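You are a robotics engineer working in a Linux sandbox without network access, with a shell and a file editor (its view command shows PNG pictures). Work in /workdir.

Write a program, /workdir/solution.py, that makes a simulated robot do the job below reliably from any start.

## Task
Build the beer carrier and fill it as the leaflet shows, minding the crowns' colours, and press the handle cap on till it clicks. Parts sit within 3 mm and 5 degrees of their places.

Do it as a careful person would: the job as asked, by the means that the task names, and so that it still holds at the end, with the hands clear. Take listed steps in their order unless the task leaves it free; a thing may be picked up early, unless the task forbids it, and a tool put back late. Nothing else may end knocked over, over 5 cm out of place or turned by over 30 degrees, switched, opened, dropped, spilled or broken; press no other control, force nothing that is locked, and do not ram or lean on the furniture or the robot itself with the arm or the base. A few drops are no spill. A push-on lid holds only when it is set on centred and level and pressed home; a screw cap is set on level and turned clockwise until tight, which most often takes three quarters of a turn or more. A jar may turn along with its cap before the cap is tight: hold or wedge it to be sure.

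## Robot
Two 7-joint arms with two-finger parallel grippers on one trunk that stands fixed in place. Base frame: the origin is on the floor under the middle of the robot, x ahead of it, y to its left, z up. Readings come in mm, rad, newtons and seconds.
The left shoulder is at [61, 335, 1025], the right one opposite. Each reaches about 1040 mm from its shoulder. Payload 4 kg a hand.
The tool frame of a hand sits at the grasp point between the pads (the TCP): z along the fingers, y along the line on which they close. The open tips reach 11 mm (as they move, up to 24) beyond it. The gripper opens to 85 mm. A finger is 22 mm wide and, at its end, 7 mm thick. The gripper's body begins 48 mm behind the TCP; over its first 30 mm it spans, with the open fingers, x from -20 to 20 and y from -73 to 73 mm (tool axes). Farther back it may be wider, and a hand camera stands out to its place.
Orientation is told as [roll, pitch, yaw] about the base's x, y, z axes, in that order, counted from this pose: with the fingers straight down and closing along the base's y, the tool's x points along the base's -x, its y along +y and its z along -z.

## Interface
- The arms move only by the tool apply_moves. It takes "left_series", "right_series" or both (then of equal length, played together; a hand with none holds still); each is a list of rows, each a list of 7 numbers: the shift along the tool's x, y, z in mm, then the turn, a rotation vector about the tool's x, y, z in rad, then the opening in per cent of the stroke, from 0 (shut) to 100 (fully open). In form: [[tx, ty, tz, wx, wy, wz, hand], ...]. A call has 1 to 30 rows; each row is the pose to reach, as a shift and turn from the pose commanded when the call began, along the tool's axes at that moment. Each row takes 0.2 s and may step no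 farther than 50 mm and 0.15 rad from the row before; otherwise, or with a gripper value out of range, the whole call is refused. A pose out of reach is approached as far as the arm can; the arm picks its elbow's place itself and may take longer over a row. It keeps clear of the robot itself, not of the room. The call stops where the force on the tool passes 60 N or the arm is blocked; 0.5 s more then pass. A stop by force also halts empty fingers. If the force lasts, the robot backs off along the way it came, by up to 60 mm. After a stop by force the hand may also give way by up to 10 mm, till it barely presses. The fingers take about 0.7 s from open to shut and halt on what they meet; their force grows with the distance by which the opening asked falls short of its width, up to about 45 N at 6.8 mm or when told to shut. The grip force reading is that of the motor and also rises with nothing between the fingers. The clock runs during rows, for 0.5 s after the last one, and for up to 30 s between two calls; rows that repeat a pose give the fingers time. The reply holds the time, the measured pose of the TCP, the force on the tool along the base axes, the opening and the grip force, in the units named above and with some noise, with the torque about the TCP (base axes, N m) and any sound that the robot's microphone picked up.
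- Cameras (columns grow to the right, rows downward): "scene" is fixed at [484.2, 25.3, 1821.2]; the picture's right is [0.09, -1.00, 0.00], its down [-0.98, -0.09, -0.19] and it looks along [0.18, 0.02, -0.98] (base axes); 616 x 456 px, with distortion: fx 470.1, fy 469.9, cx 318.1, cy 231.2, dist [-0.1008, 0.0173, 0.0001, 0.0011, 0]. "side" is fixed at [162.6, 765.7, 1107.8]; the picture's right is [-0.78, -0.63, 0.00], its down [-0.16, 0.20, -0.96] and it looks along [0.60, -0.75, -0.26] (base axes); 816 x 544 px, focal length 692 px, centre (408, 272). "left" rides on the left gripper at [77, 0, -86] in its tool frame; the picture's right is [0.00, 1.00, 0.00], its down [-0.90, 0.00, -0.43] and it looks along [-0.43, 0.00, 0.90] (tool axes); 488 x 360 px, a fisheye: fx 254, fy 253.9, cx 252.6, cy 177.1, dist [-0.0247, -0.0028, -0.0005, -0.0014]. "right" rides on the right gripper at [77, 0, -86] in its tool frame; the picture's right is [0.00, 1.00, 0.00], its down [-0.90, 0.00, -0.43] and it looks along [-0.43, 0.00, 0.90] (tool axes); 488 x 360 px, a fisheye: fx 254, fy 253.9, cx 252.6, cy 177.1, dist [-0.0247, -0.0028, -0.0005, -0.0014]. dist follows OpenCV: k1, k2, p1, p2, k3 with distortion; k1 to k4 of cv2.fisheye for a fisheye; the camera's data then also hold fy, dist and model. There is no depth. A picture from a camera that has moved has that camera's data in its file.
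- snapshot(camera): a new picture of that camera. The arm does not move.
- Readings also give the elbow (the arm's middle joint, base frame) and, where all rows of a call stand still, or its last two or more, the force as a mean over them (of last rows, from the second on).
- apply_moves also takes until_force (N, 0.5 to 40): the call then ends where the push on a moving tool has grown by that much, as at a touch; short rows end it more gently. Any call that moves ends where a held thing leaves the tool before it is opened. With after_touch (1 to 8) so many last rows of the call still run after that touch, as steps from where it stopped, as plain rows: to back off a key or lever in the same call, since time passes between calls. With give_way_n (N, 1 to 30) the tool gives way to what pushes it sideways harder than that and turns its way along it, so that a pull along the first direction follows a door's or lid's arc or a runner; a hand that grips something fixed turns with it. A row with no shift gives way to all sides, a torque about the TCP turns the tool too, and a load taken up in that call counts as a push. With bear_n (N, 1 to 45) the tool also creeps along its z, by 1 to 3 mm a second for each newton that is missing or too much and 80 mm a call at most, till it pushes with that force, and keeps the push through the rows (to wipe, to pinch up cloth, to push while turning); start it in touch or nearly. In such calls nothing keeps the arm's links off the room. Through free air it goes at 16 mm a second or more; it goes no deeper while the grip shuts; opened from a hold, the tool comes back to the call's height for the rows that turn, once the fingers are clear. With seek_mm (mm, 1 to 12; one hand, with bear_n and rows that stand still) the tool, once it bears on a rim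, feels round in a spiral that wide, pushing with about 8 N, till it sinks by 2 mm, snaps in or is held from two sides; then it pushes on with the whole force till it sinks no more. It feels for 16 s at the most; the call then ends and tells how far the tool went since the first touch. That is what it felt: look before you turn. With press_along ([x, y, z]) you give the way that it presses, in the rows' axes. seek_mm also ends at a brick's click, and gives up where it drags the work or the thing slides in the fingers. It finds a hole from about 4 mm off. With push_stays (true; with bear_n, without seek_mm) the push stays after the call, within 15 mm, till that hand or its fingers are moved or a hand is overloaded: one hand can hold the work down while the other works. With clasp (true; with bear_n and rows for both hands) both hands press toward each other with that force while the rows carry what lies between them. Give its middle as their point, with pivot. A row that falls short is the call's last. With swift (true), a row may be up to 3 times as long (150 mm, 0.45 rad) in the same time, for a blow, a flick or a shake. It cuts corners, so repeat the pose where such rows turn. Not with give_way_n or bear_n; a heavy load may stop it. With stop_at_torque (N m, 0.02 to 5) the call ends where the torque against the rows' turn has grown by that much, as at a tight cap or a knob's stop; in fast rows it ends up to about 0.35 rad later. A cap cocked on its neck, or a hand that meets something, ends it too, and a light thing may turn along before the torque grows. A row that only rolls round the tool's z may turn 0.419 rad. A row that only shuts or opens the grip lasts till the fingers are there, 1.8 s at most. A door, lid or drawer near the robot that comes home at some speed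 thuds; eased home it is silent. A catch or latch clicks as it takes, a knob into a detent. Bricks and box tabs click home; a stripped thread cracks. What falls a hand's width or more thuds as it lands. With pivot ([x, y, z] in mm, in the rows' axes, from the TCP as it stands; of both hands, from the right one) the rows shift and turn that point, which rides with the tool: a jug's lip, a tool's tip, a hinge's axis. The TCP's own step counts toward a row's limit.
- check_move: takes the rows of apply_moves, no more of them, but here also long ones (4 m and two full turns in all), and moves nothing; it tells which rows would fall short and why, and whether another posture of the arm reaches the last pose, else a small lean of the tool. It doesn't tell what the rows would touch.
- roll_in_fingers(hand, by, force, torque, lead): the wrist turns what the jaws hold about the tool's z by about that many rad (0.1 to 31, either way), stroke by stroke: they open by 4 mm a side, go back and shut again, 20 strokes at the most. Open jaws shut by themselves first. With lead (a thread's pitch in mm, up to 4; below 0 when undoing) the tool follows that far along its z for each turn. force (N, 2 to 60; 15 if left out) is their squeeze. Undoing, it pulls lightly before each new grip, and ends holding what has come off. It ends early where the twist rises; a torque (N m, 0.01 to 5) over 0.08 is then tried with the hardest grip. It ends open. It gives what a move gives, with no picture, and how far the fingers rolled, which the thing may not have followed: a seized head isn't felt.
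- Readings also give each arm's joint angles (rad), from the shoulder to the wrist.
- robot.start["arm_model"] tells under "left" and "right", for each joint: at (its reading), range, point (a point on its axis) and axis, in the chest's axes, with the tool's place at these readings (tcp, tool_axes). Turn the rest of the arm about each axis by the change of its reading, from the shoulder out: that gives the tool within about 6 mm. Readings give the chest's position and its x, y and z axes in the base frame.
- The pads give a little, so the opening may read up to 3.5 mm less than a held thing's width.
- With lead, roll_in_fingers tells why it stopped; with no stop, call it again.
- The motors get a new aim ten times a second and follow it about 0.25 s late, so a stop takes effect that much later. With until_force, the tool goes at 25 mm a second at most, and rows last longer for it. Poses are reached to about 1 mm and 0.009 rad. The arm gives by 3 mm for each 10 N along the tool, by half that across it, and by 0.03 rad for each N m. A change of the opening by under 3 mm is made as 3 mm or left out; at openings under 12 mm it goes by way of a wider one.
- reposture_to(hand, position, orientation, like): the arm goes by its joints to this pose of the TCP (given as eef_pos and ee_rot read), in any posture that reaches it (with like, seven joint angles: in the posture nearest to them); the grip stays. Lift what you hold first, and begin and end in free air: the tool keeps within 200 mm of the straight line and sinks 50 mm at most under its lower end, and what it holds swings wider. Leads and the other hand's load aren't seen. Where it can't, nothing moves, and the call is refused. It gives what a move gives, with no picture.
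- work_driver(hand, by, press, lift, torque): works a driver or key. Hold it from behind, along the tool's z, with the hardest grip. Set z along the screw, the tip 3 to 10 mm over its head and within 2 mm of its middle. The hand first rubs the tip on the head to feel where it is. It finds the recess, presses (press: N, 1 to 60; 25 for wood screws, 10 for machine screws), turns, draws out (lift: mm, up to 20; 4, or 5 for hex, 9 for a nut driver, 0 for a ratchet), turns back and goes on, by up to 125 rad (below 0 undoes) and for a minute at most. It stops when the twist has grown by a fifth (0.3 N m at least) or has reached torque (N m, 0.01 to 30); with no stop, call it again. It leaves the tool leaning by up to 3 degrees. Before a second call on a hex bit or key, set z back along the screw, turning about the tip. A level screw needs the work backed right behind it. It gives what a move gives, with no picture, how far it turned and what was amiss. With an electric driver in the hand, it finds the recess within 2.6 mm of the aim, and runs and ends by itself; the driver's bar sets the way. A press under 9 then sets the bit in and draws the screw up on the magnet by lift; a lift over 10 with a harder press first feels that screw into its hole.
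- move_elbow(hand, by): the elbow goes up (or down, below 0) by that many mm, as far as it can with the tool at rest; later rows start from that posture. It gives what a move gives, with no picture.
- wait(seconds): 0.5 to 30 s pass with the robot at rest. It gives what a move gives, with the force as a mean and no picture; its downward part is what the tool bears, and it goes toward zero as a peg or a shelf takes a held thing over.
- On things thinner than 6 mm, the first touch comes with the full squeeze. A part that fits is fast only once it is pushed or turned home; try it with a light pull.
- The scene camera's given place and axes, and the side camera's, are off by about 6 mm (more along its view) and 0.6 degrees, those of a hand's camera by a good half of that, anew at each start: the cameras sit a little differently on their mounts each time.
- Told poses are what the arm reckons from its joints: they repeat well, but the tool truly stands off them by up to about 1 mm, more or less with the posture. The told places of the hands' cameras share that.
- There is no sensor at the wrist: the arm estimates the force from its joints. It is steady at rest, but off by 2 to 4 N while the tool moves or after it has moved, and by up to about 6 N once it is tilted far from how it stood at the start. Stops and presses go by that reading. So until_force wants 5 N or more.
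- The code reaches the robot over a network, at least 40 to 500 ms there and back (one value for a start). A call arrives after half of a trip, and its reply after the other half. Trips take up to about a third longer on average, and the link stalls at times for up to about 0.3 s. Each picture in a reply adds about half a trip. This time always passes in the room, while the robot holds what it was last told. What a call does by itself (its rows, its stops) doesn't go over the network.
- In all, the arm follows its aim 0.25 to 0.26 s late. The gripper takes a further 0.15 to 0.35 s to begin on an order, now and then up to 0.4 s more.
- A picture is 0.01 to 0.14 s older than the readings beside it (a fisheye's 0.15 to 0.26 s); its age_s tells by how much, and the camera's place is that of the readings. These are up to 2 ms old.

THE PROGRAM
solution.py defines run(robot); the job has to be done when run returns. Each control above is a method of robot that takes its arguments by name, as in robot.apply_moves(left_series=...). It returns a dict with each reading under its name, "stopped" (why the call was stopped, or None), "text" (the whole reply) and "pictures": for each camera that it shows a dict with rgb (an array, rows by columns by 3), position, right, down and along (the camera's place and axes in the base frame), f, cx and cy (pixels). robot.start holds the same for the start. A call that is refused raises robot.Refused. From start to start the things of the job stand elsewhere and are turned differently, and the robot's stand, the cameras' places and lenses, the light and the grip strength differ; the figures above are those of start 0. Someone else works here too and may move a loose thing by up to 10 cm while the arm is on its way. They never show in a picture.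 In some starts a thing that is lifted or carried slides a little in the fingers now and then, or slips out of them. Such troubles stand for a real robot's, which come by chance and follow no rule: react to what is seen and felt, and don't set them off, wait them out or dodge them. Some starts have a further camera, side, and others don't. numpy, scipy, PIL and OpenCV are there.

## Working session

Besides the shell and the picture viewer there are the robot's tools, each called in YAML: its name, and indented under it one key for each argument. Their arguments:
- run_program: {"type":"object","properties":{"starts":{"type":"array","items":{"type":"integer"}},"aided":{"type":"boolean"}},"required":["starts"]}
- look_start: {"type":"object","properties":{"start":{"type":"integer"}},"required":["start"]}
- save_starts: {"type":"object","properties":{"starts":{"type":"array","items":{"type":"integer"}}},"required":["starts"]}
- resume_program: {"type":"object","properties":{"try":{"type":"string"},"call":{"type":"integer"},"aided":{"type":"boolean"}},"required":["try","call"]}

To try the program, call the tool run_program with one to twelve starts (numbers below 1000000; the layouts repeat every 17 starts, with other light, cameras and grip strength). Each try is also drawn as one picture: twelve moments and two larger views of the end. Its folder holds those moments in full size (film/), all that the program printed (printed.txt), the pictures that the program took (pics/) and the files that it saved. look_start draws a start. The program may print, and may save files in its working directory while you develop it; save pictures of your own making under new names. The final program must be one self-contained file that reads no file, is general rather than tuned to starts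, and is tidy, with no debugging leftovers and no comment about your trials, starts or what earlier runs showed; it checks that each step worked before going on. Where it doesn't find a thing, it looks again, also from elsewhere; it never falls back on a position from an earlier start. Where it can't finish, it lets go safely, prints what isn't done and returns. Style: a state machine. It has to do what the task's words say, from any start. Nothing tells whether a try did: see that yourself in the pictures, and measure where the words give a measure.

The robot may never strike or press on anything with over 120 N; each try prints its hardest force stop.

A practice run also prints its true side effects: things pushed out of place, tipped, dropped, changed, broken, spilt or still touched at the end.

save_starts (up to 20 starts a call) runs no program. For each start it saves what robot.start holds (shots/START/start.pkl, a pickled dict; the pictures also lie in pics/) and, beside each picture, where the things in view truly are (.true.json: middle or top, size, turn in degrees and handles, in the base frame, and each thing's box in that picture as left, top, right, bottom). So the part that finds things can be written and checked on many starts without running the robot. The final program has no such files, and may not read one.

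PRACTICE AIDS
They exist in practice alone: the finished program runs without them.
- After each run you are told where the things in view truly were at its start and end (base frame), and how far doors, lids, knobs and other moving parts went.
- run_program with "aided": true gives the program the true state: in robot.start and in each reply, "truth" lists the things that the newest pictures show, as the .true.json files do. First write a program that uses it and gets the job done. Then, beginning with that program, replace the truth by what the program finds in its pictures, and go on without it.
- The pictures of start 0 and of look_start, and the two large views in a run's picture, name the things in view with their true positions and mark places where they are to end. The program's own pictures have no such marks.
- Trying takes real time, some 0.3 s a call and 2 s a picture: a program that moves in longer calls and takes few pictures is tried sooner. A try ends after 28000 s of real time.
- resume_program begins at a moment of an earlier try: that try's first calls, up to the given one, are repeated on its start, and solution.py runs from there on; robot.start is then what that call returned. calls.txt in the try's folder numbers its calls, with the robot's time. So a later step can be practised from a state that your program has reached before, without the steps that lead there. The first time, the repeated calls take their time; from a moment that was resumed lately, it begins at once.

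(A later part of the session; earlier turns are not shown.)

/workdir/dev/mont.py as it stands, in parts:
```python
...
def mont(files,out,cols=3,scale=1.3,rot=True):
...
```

```bash
cd /workdir/dev; cat p4_fitting.py; cat harness.py; cat mont.py
```

```text
# ----------------------------------------------------------------------------
# Fitting solids to the edges in pictures
# ----------------------------------------------------------------------------

PROFILE_STEP = 0.5
MOUNT_PLAY = (3.0, 3.0, 6.0, 0.006, 0.006, 0.006)
ARM_PLAY = (1.0, 1.0, 1.0, 0.0015, 0.0015, 0.0015)
LEAD_PLAY = (0.4, 0.4, 0.4, 0.0015, 0.0015, 0.0015)
SECOND_PLAY = (2.0, 2.0, 2.0, 0.003, 0.003, 0.003)
FINE, COARSE = (2.0, 1.2, 0.8), (3.0, 2.0, 1.2, 0.8)


def visible_edges(view, thing, scenery):
    """The thing's edge samples that the view shows, and which of them are on its outline."""
    rows, eye = thing.solid.edges, view.pose[:3, 3]
    sight = unit(apply(inverse(thing.pose), eye) - rows[:, :3])
    faces = np.c_[(sight * rows[:, 6:9]).sum(1), (sight * rows[:, 9:12]).sum(1)] > 0
    outline = faces[:, 0] != faces[:, 1]
    seen = outline | (faces[:, 0] & (rows[:, 12] > 0))
    rows, outline, sight = rows[seen], outline[seen], sight[seen]
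    seen = view.shows(view.project(apply(thing.pose, rows[:, :3])))
    lifted = apply(thing.pose, rows[:, :3] + 0.15 * (rows[:, 6:9] + rows[:, 9:12]) + 0.3 * sight)
    for other in [thing] + [t for t in scenery if t is not thing]:
        if seen.any():
            seen[seen] = ~other.blocks(lifted[seen], eye)
    return rows[seen], outline[seen]


class EdgeMatch:
    """The visible edge samples of one thing in one view, with the picture's contrast across them."""

    def __init__(self, view, thing, scenery):
        self.view, self.thing = view, thing
        rows, outline = visible_edges(view, thing, view.hands + scenery)
        pixels = view.project(apply(thing.pose, rows[:, :3]))
        along = view.project(apply(thing.pose, rows[:, :3] + 0.5 * rows[:, 3:6])) - pixels
        keep = np.linalg.norm(along, axis=1) > 0.06
        along = unit(along)
        normal = np.c_[-along[:, 1], along[:, 0]]
        keep &= ~self.crowded(pixels, along, normal, outline)
        self.local, self.pixels, self.along, self.normal = rows[keep, :3], pixels[keep], along[keep], normal[keep]
        self.outline, self.count = outline[keep], int(keep.sum())

    @staticmethod
    def crowded(pixels, along, normal, outline):
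        """Samples so close beside a parallel edge that the two blur into one."""
        across = np.abs(normal @ pixels.T - (normal * pixels).sum(1)[:, None])
        beside = (np.abs(along @ pixels.T - (along * pixels).sum(1)[:, None]) < 4) & (np.abs(along @ along.T) > 0.95)
        differs = outline[None] != outline[:, None]
        return (beside & (across < 2.5) & (across > 0.6) & (differs | (across > 1.2))).any(1)

    def read_profiles(self, reach):
        """Edges are placed in linear light, where blur does not shift them, and rated as they look."""
        self.steps = np.arange(-reach, reach + 0.01, PROFILE_STEP)
        wide = np.arange(-reach - 1, reach + 1.01, PROFILE_STEP)
        line = self.pixels[:, None] + wide[:, None] * self.normal[:, None]
        light = np.maximum(sum(self.view.light(line + s * self.along[:, None]) for s in (-1.2, 0, 1.2)) / 3, 0)
        colour = 255 * light ** (1 / GAMMA)
        size, look = (np.linalg.norm(c[:, 4:] - c[:, :-4] + c[:, 3:-1] - c[:, 1:-3], axis=-1) / 3
                      for c in (light, colour))
        look = look * np.sqrt(130 / (colour[:, 2:-2].mean(-1) + 30))
        nearby = cv2.dilate(look.astype(np.float32), np.ones((1, 11), np.uint8))[:, 1:-1]
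        before, here, after, look = size[:, :-2], size[:, 1:-1], size[:, 2:], look[:, 1:-1]
        peak = (here >= before) & (here > after) & (look > 3.0) & (look > 0.4 * nearby)
        bend = np.minimum(before - 2 * here + after, -1e-9)
        self.places = self.steps[1:-1] + PROFILE_STEP * np.clip((before - after) / (2 * bend), -0.5, 0.5)
        self.strength = peak * look ** 2 / (look ** 2 + 9.0 ** 2)
        return self

    def slopes(self):
        """Normal offsets at the present poses, and their change with the thing's and the camera's pose."""
        to_camera = inverse(self.view.pose) @ self.thing.pose
        local = apply(to_camera, self.local)
        pixels = self.view.pixels(local)
        moved = self.view.pixels(local[:, None] + 0.05 * np.eye(3))
        by_camera = ((moved - pixels[:, None]) * self.normal[:, None]).sum(-1) / 0.05
        by_thing = by_camera @ to_camera[:3, :3]
        return (((pixels - self.pixels) * self.normal).sum(1),
                np.c_[by_thing, np.cross(self.local, by_thing)],
                -np.c_[by_camera, np.cross(local, by_camera)])

    def nearest(self, offsets, width):
        """For each sample the miss to the likeliest edge near the offset, and that edge's weight."""
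        miss = self.places - offsets[:, None]
        weight = self.strength * np.exp(-0.5 * (miss / width) ** 2)
        best = weight.argmax(1)[:, None]
        return np.take_along_axis(miss, best, 1)[:, 0], np.take_along_axis(weight, best, 1)[:, 0]

    def evidence(self, width):
        """How much each place on the profiles looks like an edge, above that profile's average."""
        span = int(3 * width / PROFILE_STEP)
        padded = np.pad(self.strength, ((0, 0), (span + 1, span + 1))).astype(np.float32)
        spread = np.max([math.exp(-0.5 * ((i - span) * PROFILE_STEP / width) ** 2) * padded[:, i:i + len(self.steps)]
                         for i in range(2 * span + 1)], 0)
        return spread - spread.mean(1, keepdims=True)


def matches_of(views, things, scenery):
    found = [EdgeMatch(view, thing, scenery) for view in views for thing in things]
    return [match for match in found if match.count >= 4]


def search(views, thing, scenery, spans, keep, width=1.3):
    """The likeliest poses of the thing with its riders on a grid; spans are half ranges at its pivot."""
    spans, frame = np.asarray(spans, float), thing.pose @ thing.pivot
    matches = matches_of(views, thing.family, scenery)
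    if not matches:
        return []
    speeds = [m.slopes()[1] @ carried_over(inverse(frame) @ m.thing.pose) * spans for m in matches]
    sizes = np.abs(np.vstack(speeds))
    reach = float(np.clip(np.ceil(np.percentile(sizes.sum(1), 90)) + 3, 5, 60))
    counts = np.ceil(np.percentile(sizes, 90, axis=0) / (1.2 * width))
    while np.prod(2 * counts + 1) > 12000:
        counts, width = np.ceil(counts * 0.8 - 0.2), width / 0.8
    axes = [np.linspace(-1, 1, 2 * int(n) + 1) if n else np.zeros(1) for n in counts]
    grid = np.stack(np.meshgrid(*axes, indexing="ij"), -1).reshape(-1, 6).astype(np.float32)
    score, stride = np.zeros(len(grid), np.float32), math.ceil(len(sizes) / 900)
    for match, speed in zip(matches, speeds):
        table = np.pad(match.read_profiles(reach).evidence(width)[::stride], ((0, 0), (1, 1)))
        index = grid @ (speed[::stride].T / PROFILE_STEP).astype(np.float32) + (reach / PROFILE_STEP + 1.5)
        score += table[np.arange(len(table)), np.clip(index.astype(np.int32), 0, table.shape[1] - 1)].sum(1)
    score -= 0.03 * score.max() * (grid ** 2).sum(1)
    peaks = []
    while len(peaks) < keep and np.isfinite(score).any():
        peaks.append(grid[score.argmax()] * spans)
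        score[(np.abs(grid * spans - peaks[-1]) < np.repeat((2.0, 0.025), 3)).all(1)] = -np.inf
    return [frame @ nudge(peak) @ inverse(thing.pivot) for peak in peaks]


def directions(along):
    """Which of the eight directions of a view's ridges the vectors have."""
    return np.round(np.arctan2(along[:, 1], along[:, 0]) * 8 / np.pi).astype(int) % 8


def unexplained(view, things):
    """The view without the ridges that the things account for."""
    known = np.zeros(view.ridges.shape, np.uint8)
    for match in matches_of([view], things, things):
        columns, rows = np.round(match.pixels).astype(int).T
        known[directions(match.along), rows, columns] = 1
    known = np.array([cv2.dilate(known[i - 1] | known[i] | known[i - 7], np.ones((5, 5))) for i in range(8)])
    rest = copy.copy(view)
    rest.ridges = np.where(known, np.minimum(view.ridges, 0), view.ridges)
    return rest


def outline_scores(view, things, shifts, turns=np.eye(3)[None]):
    """How well the things' outlines lie on ridges of the view, for each shift and turn about the first thing's centre."""
    points, ahead = [np.zeros((0, 3))], [np.zeros((0, 3))]
    for thing in things:
        rows, outline = visible_edges(view, thing, things)
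        points.append(apply(thing.pose, rows[outline, :3]))
        ahead.append(apply(thing.pose, rows[outline, :3] + rows[outline, 3:6]))
    points, ahead, centre = np.vstack(points), np.vstack(ahead), things[0].centre
    stride = max(1, math.ceil(len(points) / 130))
    points, ahead = points[::stride], ahead[::stride]
    bins = directions(view.project(ahead) - view.project(points))
    pixels = view.project((points - centre) @ turns.transpose(0, 2, 1) + (centre + shifts[:, None]))
    inside = view.shows(pixels)
    columns, rows = np.moveaxis(np.round(pixels).astype(int) * inside[..., None], -1, 0)
    return stride * (view.ridges[bins, rows, columns] * inside).sum(1)


def distinct(solid, peaks, keep):
    """Of the poses in peaks (pairs of score and pose), the best ones that give the solid's box different places."""
    places = np.array([place for _, place in sorted(peaks, key=lambda peak: -peak[0])])
    axes = places[:, :3, :3]
    boxes = np.c_[axes @ solid.centre + places[:, :3, 3], (axes * solid.half @ axes.transpose(0, 2, 1)).reshape(-1, 9)]
    chosen = []
    while len(places) and len(chosen) < keep:
        chosen.append(places[0])
        others = np.abs(boxes - boxes[0]).max(1) > min(11, solid.half.max() / 3)
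        places, boxes = places[others], boxes[others]
    return chosen


def sweep(view, thing, stances, corners, step, keep):
    """The likeliest poses of a thing and its riders: each stance is tried all over a level rectangle."""
    peaks = []
    low, high = np.array(corners, float)
    tiles = np.maximum(np.round((high - low) / 130), 1)
    size = (high - low) / tiles
    shifts = np.stack(np.meshgrid(*[np.arange(-s / 2, s / 2, step) for s in size], [0.0]), -1).reshape(-1, 3)
    for tile, stance in itertools.product(itertools.product(*[range(int(n)) for n in tiles]), stances):
        thing.move_to(shift(*(low + (np.array(tile) + 0.5) * size)) @ stance)
        score = outline_scores(view, thing.family, shifts)
        for _ in range(2):
            best = score.argmax()
            peaks.append((score[best], shift(*shifts[best]) @ thing.pose))
            score[np.linalg.norm(shifts - shifts[best], axis=1) < 15] = -np.inf
    return distinct(thing.solid, peaks, keep)


def polish(views, thing, place, count=1500):
    """Score and pose where the outline suits all views best, near a pose that only the first view gave."""
    chance, yaw = np.random.default_rng(0), 4 / thing.solid.half.max()
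    for scale in (1.0, 0.6, 0.35, 0.2):
        thing.move_to(place)
        centre, spread = thing.centre, scale * (np.arange(count) > 0)[:, None]
        depths = chance.normal(0, 15, (count, 1)) * unit(centre - views[0].pose[:3, 3])
        shifts = spread * (chance.normal(0, 3, (count, 3)) + depths)
        turns = Rotation.from_rotvec(spread * chance.normal(0, (0.16, 0.16, yaw), (count, 3))).as_matrix()
        scores = sum(outline_scores(view, [thing], shifts, turns) for view in views)
        best = scores.argmax()
        place = pose(centre + shifts[best], turns[best]) @ shift(*-centre) @ place
    return scores[best], place


class Mount:
    """How a camera sits on its hand, as a change to its told pose."""

    def __init__(self, view, tool):
        self.roots = {side: inverse(view.told) @ tool @ shift(11.0, 47.0 * side, -26.9) for side in (1, -1)}
        self.sightings = []
        self.read_fingers(view)

    def read_fingers(self, view):
        """Start afresh from the light strips on the open fingers; sightings that no mount explains are left out."""
        sighting = [self.strip_root(view, root, side) for side, root in self.roots.items()]
        if self.explain(sighting) < 18:
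            self.sightings.append(sighting)
        self.explain(np.median(self.sightings, 0) if self.sightings else [])

    def explain(self, sighting):
        """Set up and solve the linear equations that a sighting gives for the change; tells how unlikely that is."""
        slopes, misses = [np.diag(1 / np.array(MOUNT_PLAY))], [np.zeros(6)]
        for root, sight in zip(self.roots.values(), map(unit, sighting)):
            across = (np.eye(3) - np.outer(sight, sight)) / 0.1
            slopes.append(across @ np.c_[np.eye(3), np.cross(np.eye(3), root[:3, 3]).T])
            misses.append(across @ root[:3, 3])
        self.slopes, self.misses = np.vstack(slopes), np.hstack(misses)
        change = np.linalg.lstsq(self.slopes, self.misses, rcond=None)[0]
        self.pose = nudge(change)
        return np.sum((self.slopes @ change - self.misses) ** 2)

    @staticmethod
    def strip_root(view, frame, side):
        """Where a strip seems to begin, in the camera's axes; it should do so at the frame and run along its z."""
        y, z = np.meshgrid(np.arange(-210, 210) / 10, np.arange(-260, 420) / 10)
        points = apply(frame, np.stack([0 * y, side * y, z], -1))
        light = np.maximum(view.light(view.pixels(points)).mean(-1), 0) + 0.002

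        def patch(width, length, aside, ahead):
            return np.roll(cv2.blur(light, (width, length)), (-ahead, -aside), (0, 1))

        def rise(profile):
            return np.gradient(cv2.GaussianBlur(profile[None], (0, 0), 3)[0])

        borders = np.maximum(patch(8, 150, 34, 90), patch(8, 150, -34, 90))
        contrast = np.minimum(patch(30, 150, 0, 90) / borders, patch(14, 20, 10, 20) / patch(14, 20, 10, -20))
        row, column = np.unravel_index((contrast * (np.abs(y) < 17) * (np.abs(z) < 22)).argmax(), y.shape)
        across = rise(light[row + 20:row + 170].mean(0))
        column += (across[column - 36:column].argmax() + across[column:column + 36].argmin() - 36) // 2
        along = rise(light[:, column + 4:column + 18].mean(1))
        return points[row - 25 + along[row - 25:row + 25].argmax(), column].copy()


def refine(views, things, scenery, plays, widths, mounts=()):
    """Least-squares fit to the edges, sought within ever smaller widths (pixels).

    Fitted are the things, each within its play, the views that have a play, and the given mounts."""
    slots = {key: 6 * i + np.arange(6) for i, key in enumerate([*things, *plays, *mounts])}
    slack = {view: offset(view.mounted, view.pose) for view in plays}

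    def observe(slopes, miss, weight):
        slopes = {key: slope for key, slope in slopes.items() if key in slots}
        index = np.concatenate([slots[key] for key in slopes])
        matrix = np.hstack(list(slopes.values()))
        normal[np.ix_(index, index)] += (matrix.T * weight) @ matrix
        right[index] += (matrix.T * weight) @ miss

    for width in widths:
        matches = [match.read_profiles(math.ceil(2 * width + 2)) for match in matches_of(views, things, scenery)]
        for _ in range(3):
            normal, right = np.zeros((6 * len(slots),) * 2), np.zeros(6 * len(slots))
            for thing in things:
                observe({thing: carried_over(thing.pivot), thing.anchor: -carried_over(thing.seat @ thing.pivot)},
                        offset(thing.pose @ thing.pivot, thing.expected @ thing.pivot), 1 / np.maximum(thing.play, 1e-4) ** 2)
            for view, play in plays.items():
                observe({view: np.eye(6)}, -slack[view], 1 / np.square(play))
            for mount in mounts:
                observe({mount: mount.slopes}, mount.misses - mount.slopes @ offset(np.eye(4), mount.pose), 1.0)
            for match in matches:
                offsets, by_thing, by_camera = match.slopes()
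                observe({match.thing: by_thing, match.view: by_camera, match.view.mount: by_camera}, *match.nearest(offsets, width))
            step = np.linalg.solve(normal, right)
            for thing in things:
                thing.pose = thing.pose @ nudge(step[slots[thing]])
            for mount in mounts:
                mount.pose = mount.pose @ nudge(step[slots[mount]])
            for view in plays:
                slack[view] += step[slots[view]]
                view.pose = view.mounted @ nudge(slack[view])


def agreement(views, things, scenery):
    """The share of the things' visible outline that lies on edges in the pictures, and its length."""
    weights = [m.read_profiles(4).nearest(np.zeros(m.count), 0.9)[1][m.outline] for m in matches_of(views, things, scenery)]
    weights = np.concatenate(weights + [np.zeros(0)])
    return (float(np.mean(weights > 0.25)) if len(weights) else 0.0), len(weights)


def support(views, things, scenery):
    """How many of the things' edge samples lie on edges in the pictures, less a share of those that don't."""
    return sum(m.read_profiles(4).nearest(np.zeros(m.count), 0.7)[1].sum() - 0.4 * m.count
               for m in matches_of(views, things, scenery))
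"""Development wrapper: log to a file, checkpoints, overlays."""
import lib,time,io,traceback,sys,os
from lib import *
LOG=None
def log(*a): print(*a,file=LOG,flush=True)
class Spy:
    def __init__(s,robot,n=0): s.r=robot; s.start=robot.start; s.Refused=robot.Refused; s.n=n; s.last=robot.start; s.truth=None
    job=None
    def compare(s,bases):
        j=s.job; out=[]; own=[]
        for t in s.truths:
            kind=next((k for k in ('floor','end panel','side rail','cross divider','long divider','peg','bottle','cap','handle') if k in t['name']),None)
            mine=[p for p in j.scene.things if p.name==kind]
            if not mine or 'centre' not in t: continue
            miss,p=min(((np.array(t['centre'])-apply(p.pose,p.solid.box.mean(0)),p) for p in mine),key=lambda e:np.linalg.norm(e[0]))
            if np.linalg.norm(miss)>(3.5 if j.scene.calibrated else 12): out.append(f"{t['name']} at {t['centre']} off {np.round(miss)} yaw {t.get('yaw')} tilt {t.get('tilt')}")
            if p in bases: own.append(f'{kind} {np.round(miss,1)}')
        out=sorted(set(out))
        if own: log('  err',' ; '.join(sorted(set(own))))
        if out and out!=s.told: log(f'  TRUTH #{s.n}',' ; '.join(out)[:400])
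        s.told=out
    truths=[]
    told=None
    def __getattr__(s,name):
        def f(**k):
            s.n+=1
            try: r=getattr(s.r,name)(**k)
            except s.Refused as e: log(f'  #{s.n} {name} REFUSED {e}'); raise
            if name=='snapshot':
                t=r.get('truth') or []; s.truths=s.truths+list(t['things'] if isinstance(t,dict) else t); return r
            s.truths=[]
            s.last=r
            for h in [k['hand']] if 'hand' in k else [h for h in('left','right') if h+'_series' in k]:
                ex=f"rows {len(k[h+'_series'])} {np.round(k[h+'_series'][-1][:3],1)}" if name=='apply_moves' else ''
                log(f"  #{s.n} {name[:5]} {h[0]} t{r['time_s']:.0f}",np.round(r[h+'_eef_pos'],1),'F',r[h+'_wrist_force'],'M',r[h+'_moment'],'gap',round(r[h+'_finger_gap'],1),ex,{a:b for a,b in k.items() if np.isscalar(b) and a!='hand'} or '','STOP '+r['stopped'][:90] if r['stopped'] else '')
            for l in r['text'].split('\n'):
                if l.strip() and not l.startswith(('left_','right_','time_s','chest','stopped in row')) and 'allow a turn' not in l: log('     |',l[:200])
            return r
        return f
def table():
    t={k:v for k,v in vars(lib).items() if isinstance(v,(Solid,Kind))}
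    return t
class P(pickle.Pickler):
    def persistent_id(s,o):
        if isinstance(o,Spy): return 'robot'
        if isinstance(o,(Solid,Kind)):
            for k,v in s.t.items():
                if v is o: return k
def dump(o,path):
    with open(path,'wb') as f: p=P(f); p.t=table(); p.dump(o)
def load(path,robot=None):
    class U(pickle.Unpickler):
        def persistent_load(s,k): return robot if k=='robot' else getattr(lib,k)
    with open(path,'rb') as f: return U(f).load()
def slim(views):
    for v in views: v.__dict__.pop('ridges',None)
View.__getstate__=lambda s:{k:(v.astype(np.uint8) if k=='image' else v) for k,v in s.__dict__.items() if k not in('linear','ridges')}
def _set(s,d): s.__dict__.update(d); s.image=s.image.astype(np.float32); s.linear=(s.image/255)**GAMMA
View.__setstate__=_set
Solid.__getstate__=lambda s:{k:v for k,v in s.__dict__.items() if k not in('edges','skin')}
def strip(job):
    job.rig.reading={k:v for k,v in job.rig.reading.items() if k not in('pictures',)}
def fmt(six): return f'[{six[0]:.1f} {six[1]:.1f} {six[2]:.1f} | '+' '.join(f'{np.degrees(a):.1f}' for a in six[3:])+']'
def go(robot,resume=None,until=None,drops=()):
    global LOG
    LOG=open('log.txt','w'); os.makedirs('ck',exist_ok=True); os.makedirs('fit',exist_ok=True)
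    spy=Spy(robot)
    log('cwd',os.getcwd())
    if resume:
        job=load(f'/workdir/runs/{resume[0]}/ck/{resume[1]:04d}.pkl',spy); spy.n=resume[1]
        old=job.steps; job.steps=leaflet_steps()
        for a,b in zip(old,job.steps): b.part=a.part
        if job.plan and job.plan.step in old: job.plan=job.plan._replace(step=job.steps[old.index(job.plan.step)])
        fresh=Job.__new__(Job)
        try:
            robot.start.setdefault('arm_model',pickle.load(open('/workdir/shots/0/start.pkl','rb'))['arm_model'])
            Job.__init__(fresh,spy)
            for o,n in((job,fresh),(job.scene,fresh.scene),(job.rig,fresh.rig),(job.rig.left,fresh.rig.left),(job.rig.right,fresh.rig.right)):
                for k,v in vars(n).items(): vars(o).setdefault(k,v)
        except Exception as e: log('no defaults',e)
    else: job=Job(spy)
    spy.job=job
    follow=Scene.follow; count=[0]
    def spy_follow(sc,views,*bases,**k):
        count[0]+=1; tag=f'{spy.n:04d}_{count[0]}'; strip(job); sc.truth=spy.truths; dump((sc,views,bases,k),f'fit/{tag}.pkl'); before=[b.pose for b in bases]; t=time.process_time()
        try: return follow(sc,views,*bases,**k)
        finally:
            log(f'  FIT {tag}',' ; '.join(f'{b.name} moved {fmt(offset(p@b.pivot,b.pose@b.pivot))} '+' '.join('%.2f/%d'%agreement([v],b.family,sc.things) for v in views) for b,p in zip(bases,before)),f'cpu {time.process_time()-t:.1f}'); spy.compare(bases)
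    Scene.follow=spy_follow
    confirm=Scene.confirm
    def spy_confirm(sc,view,part,wary):
        count[0]+=1; tag=f'{spy.n:04d}_{count[0]}'; bases=[part.anchor,part] if part.anchor in sc.bases else [part]
        strip(job); sc.truth=spy.truths; dump((sc,[view],bases,{}),f'fit/{tag}.pkl'); before=[b.pose for b in bases]; t=time.process_time()
        try: return confirm(sc,view,part,wary)
        finally:
            log(f'  FIT {tag}',' ; '.join(f'{b.name} moved {fmt(offset(p@b.pivot,b.pose@b.pivot))} '+'%.2f/%d'%agreement([view],b.family,sc.things) for b,p in zip(bases,before)),f'cpu {time.process_time()-t:.1f}'); spy.compare(bases)
    Scene.confirm=spy_confirm
    retrieve=Scene.retrieve
    def spy_retrieve(sc,views,part,corners):
        count[0]+=1; tag=f'{spy.n:04d}_{count[0]}'; strip(job); sc.truth=spy.truths; dump((sc,views,part,corners),f'fit/R{tag}.pkl'); t=time.process_time()
        r=retrieve(sc,views,part,corners)
        log(f'  RETRIEVE R{tag}',part.name,r,show(part.pose),'centre',part.centre,'%.2f/%d'%agreement(views,[part],sc.things),f'cpu {time.process_time()-t:.1f}'); spy.compare([part]); return r
    Scene.retrieve=spy_retrieve
    swing=Arm.swing; drops=list(drops.get(int(os.getcwd().split('start')[-1].split('_')[0]),())) if drops else []; swings=[0]; skipping=bool(drops)
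    def spy_swing(arm,goal,like,halvings=3):
        due=[d for d in drops if job.plan and job.step.name.startswith(d[0])]
        if job.state is State.CARRY and arm.held is not None and due and halvings==3:
            swings[0]+=1
            if swings[0]>due[0][1]:
                drops.remove(due[0]); share=due[0][2]; swings[0]=0; mid=arm.posture+share*(like-arm.posture)
                if share: swing(arm,arm.kinematics.forward(mid[None])[0][0],mid)
                log('  INJECTED DROP',arm.held.name,arm.held.centre); arm.open_to(arm.width+14); arm.rig.call('wait',seconds=1); arm.open_to(0); arm.check_hold()
        return swing(arm,goal,like,halvings)
    Arm.swing=spy_swing
    short=Job.short_of_seat
    def spy_short(s): r=short(s); log('  short',r); return r
    Job.short_of_seat=spy_short
    lib.print=lambda *a:(log('PRINT',*a),print(*a))
    n_states=0; began=time.time()
    try:
        while job.state is not State.END:
            strip(job); dump(job,f'ck/{spy.n:04d}.pkl') if not os.path.exists(f'ck/{spy.n:04d}.pkl') else None
            if until and until(job): break
            st=job.state; log(f'== {st.value} @{spy.n} t{spy.last["time_s"]:.0f}',job.plan.step.name if job.plan and st is not State.CHOOSE else '')
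            t0=time.process_time(); job.advance(); n_states+=1
            if time.process_time()-t0>25: log(f'  cpu {time.process_time()-t0:.0f}')
            if job.state is State.GIVE_UP and skipping and job.plan and (step:=next((s for s in job.steps if s.part is None),None)) and step.kind not in(PANELS,HANDLES,CAPS):
                log('  SKIP',step.name); part=job.part
                for arm in job.rig.arms: job.put_down(arm)
                if step.aside: job.steps=[s for s in job.steps if s is not step and s.source is not step]
                else: job.steps.remove(step)
                job.scene.parts.remove(part); job.tries=0; job.proofs=None; job.state=State.CHOOSE
            if n_states>MOST_STATES or time.time()-began>6000: log('HARNESS STOP'); job.give_up(); break
            if st is State.CHOOSE and job.state is State.FETCH and job.plan: log('  plan',job.step.name,job.arm.name,'part',job.scene.parts.index(job.part),'grip',[i for i,g in enumerate(job.part.grips) if g is job.plan.grip],f'margin {job.plan.margin}',f'cost {job.plan.cost:.1f}')
            if st is State.CALIBRATE: log('  mounts',*[fmt(offset(np.eye(4),m)) for m in (a.mount.pose for a in job.rig.arms)],'floor',show(job.scene.floor.pose))
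            if st is State.INSPECT: log('  final',' '.join(f'{s.kind.name[:3]}{np.round((inverse(job.scene.floor.pose)@s.part.pose)[:3,3]-s.seat[:3,3],1)}' for s in job.steps if not s.aside))
            if st is State.CHECK: log('  placed',job.step.name,fmt(offset(job.scene.floor.pose@job.step.seat,job.part.pose)),'floor',show(job.scene.floor.pose))
    except Exception:
        log(traceback.format_exc()); print(traceback.format_exc()[-600:])
    print('done',sum(s.part is not None for s in job.steps),'of',len(job.steps))
    return job
import cv2,sys,numpy as np,os
def mont(files,out,cols=3,scale=1.3,rot=True):
    ims=[]
    for f in files:
        im=cv2.imread(f)
        if rot and ('left' in f or 'right' in f): im=im[::-1,::-1]
        im=cv2.resize(im,(int(488*scale),int(360*scale)),interpolation=cv2.INTER_CUBIC)
        cv2.putText(im,os.path.basename(f),(5,18),0,.6,(0,255,255),2); ims.append(im)
    while len(ims)%cols: ims.append(np.zeros_like(ims[0]))
    cv2.imwrite(out,np.vstack([np.hstack(ims[i:i+cols]) for i in range(0,len(ims),cols)]))
if __name__=='__main__':
    mont(sys.argv[4:],sys.argv[1],int(sys.argv[2]),float(sys.argv[3]))
```

```bash
cd /workdir/runs/017_start101/pics; python /workdir/dev/mont.py /workdir/v/a.png 3 1.25 284_left.png 285_right.png 294_right.png 314_left.png 315_right.png 323_right.png 338_left.png 339_right.png 350_right.png
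```

```text
(no output)
```

View /workdir/v/a.png

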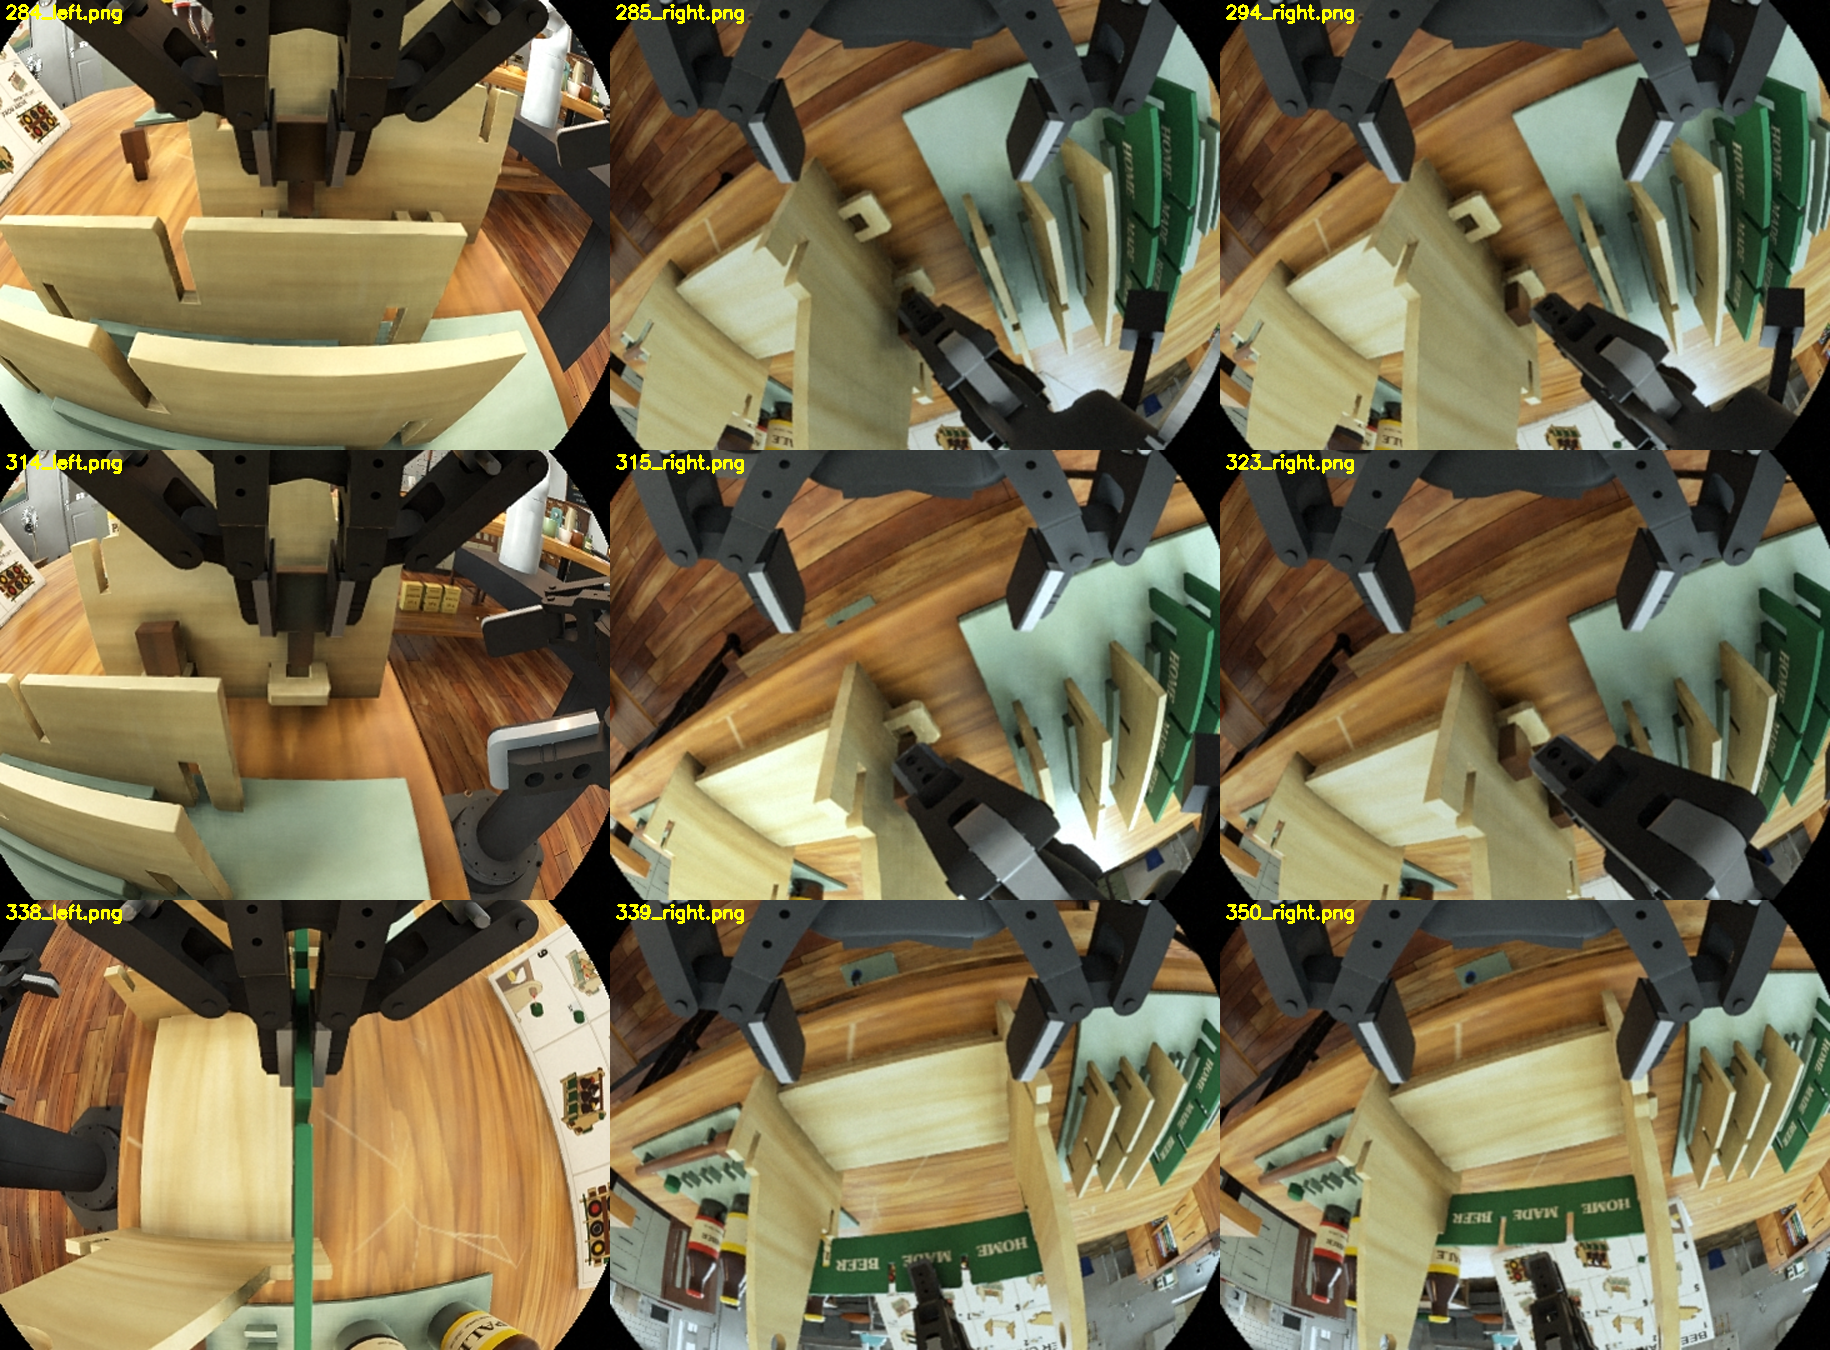

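```bash
cd /workdir/runs/017_start101/pics; python - <<E
import sys; sys.path.insert(0,'/workdir/dev')
from mont import mont
mont(['339_right.png','346_right.png','350_right.png','345_left.png','349_left.png','376_right.png'],'/workdir/v/a.png',3,1.3,rot=False)
mont(['339_right.png','346_right.png'],'/workdir/v/b.png',2,2.0,rot=False)
E
```

```text
(no output)
```

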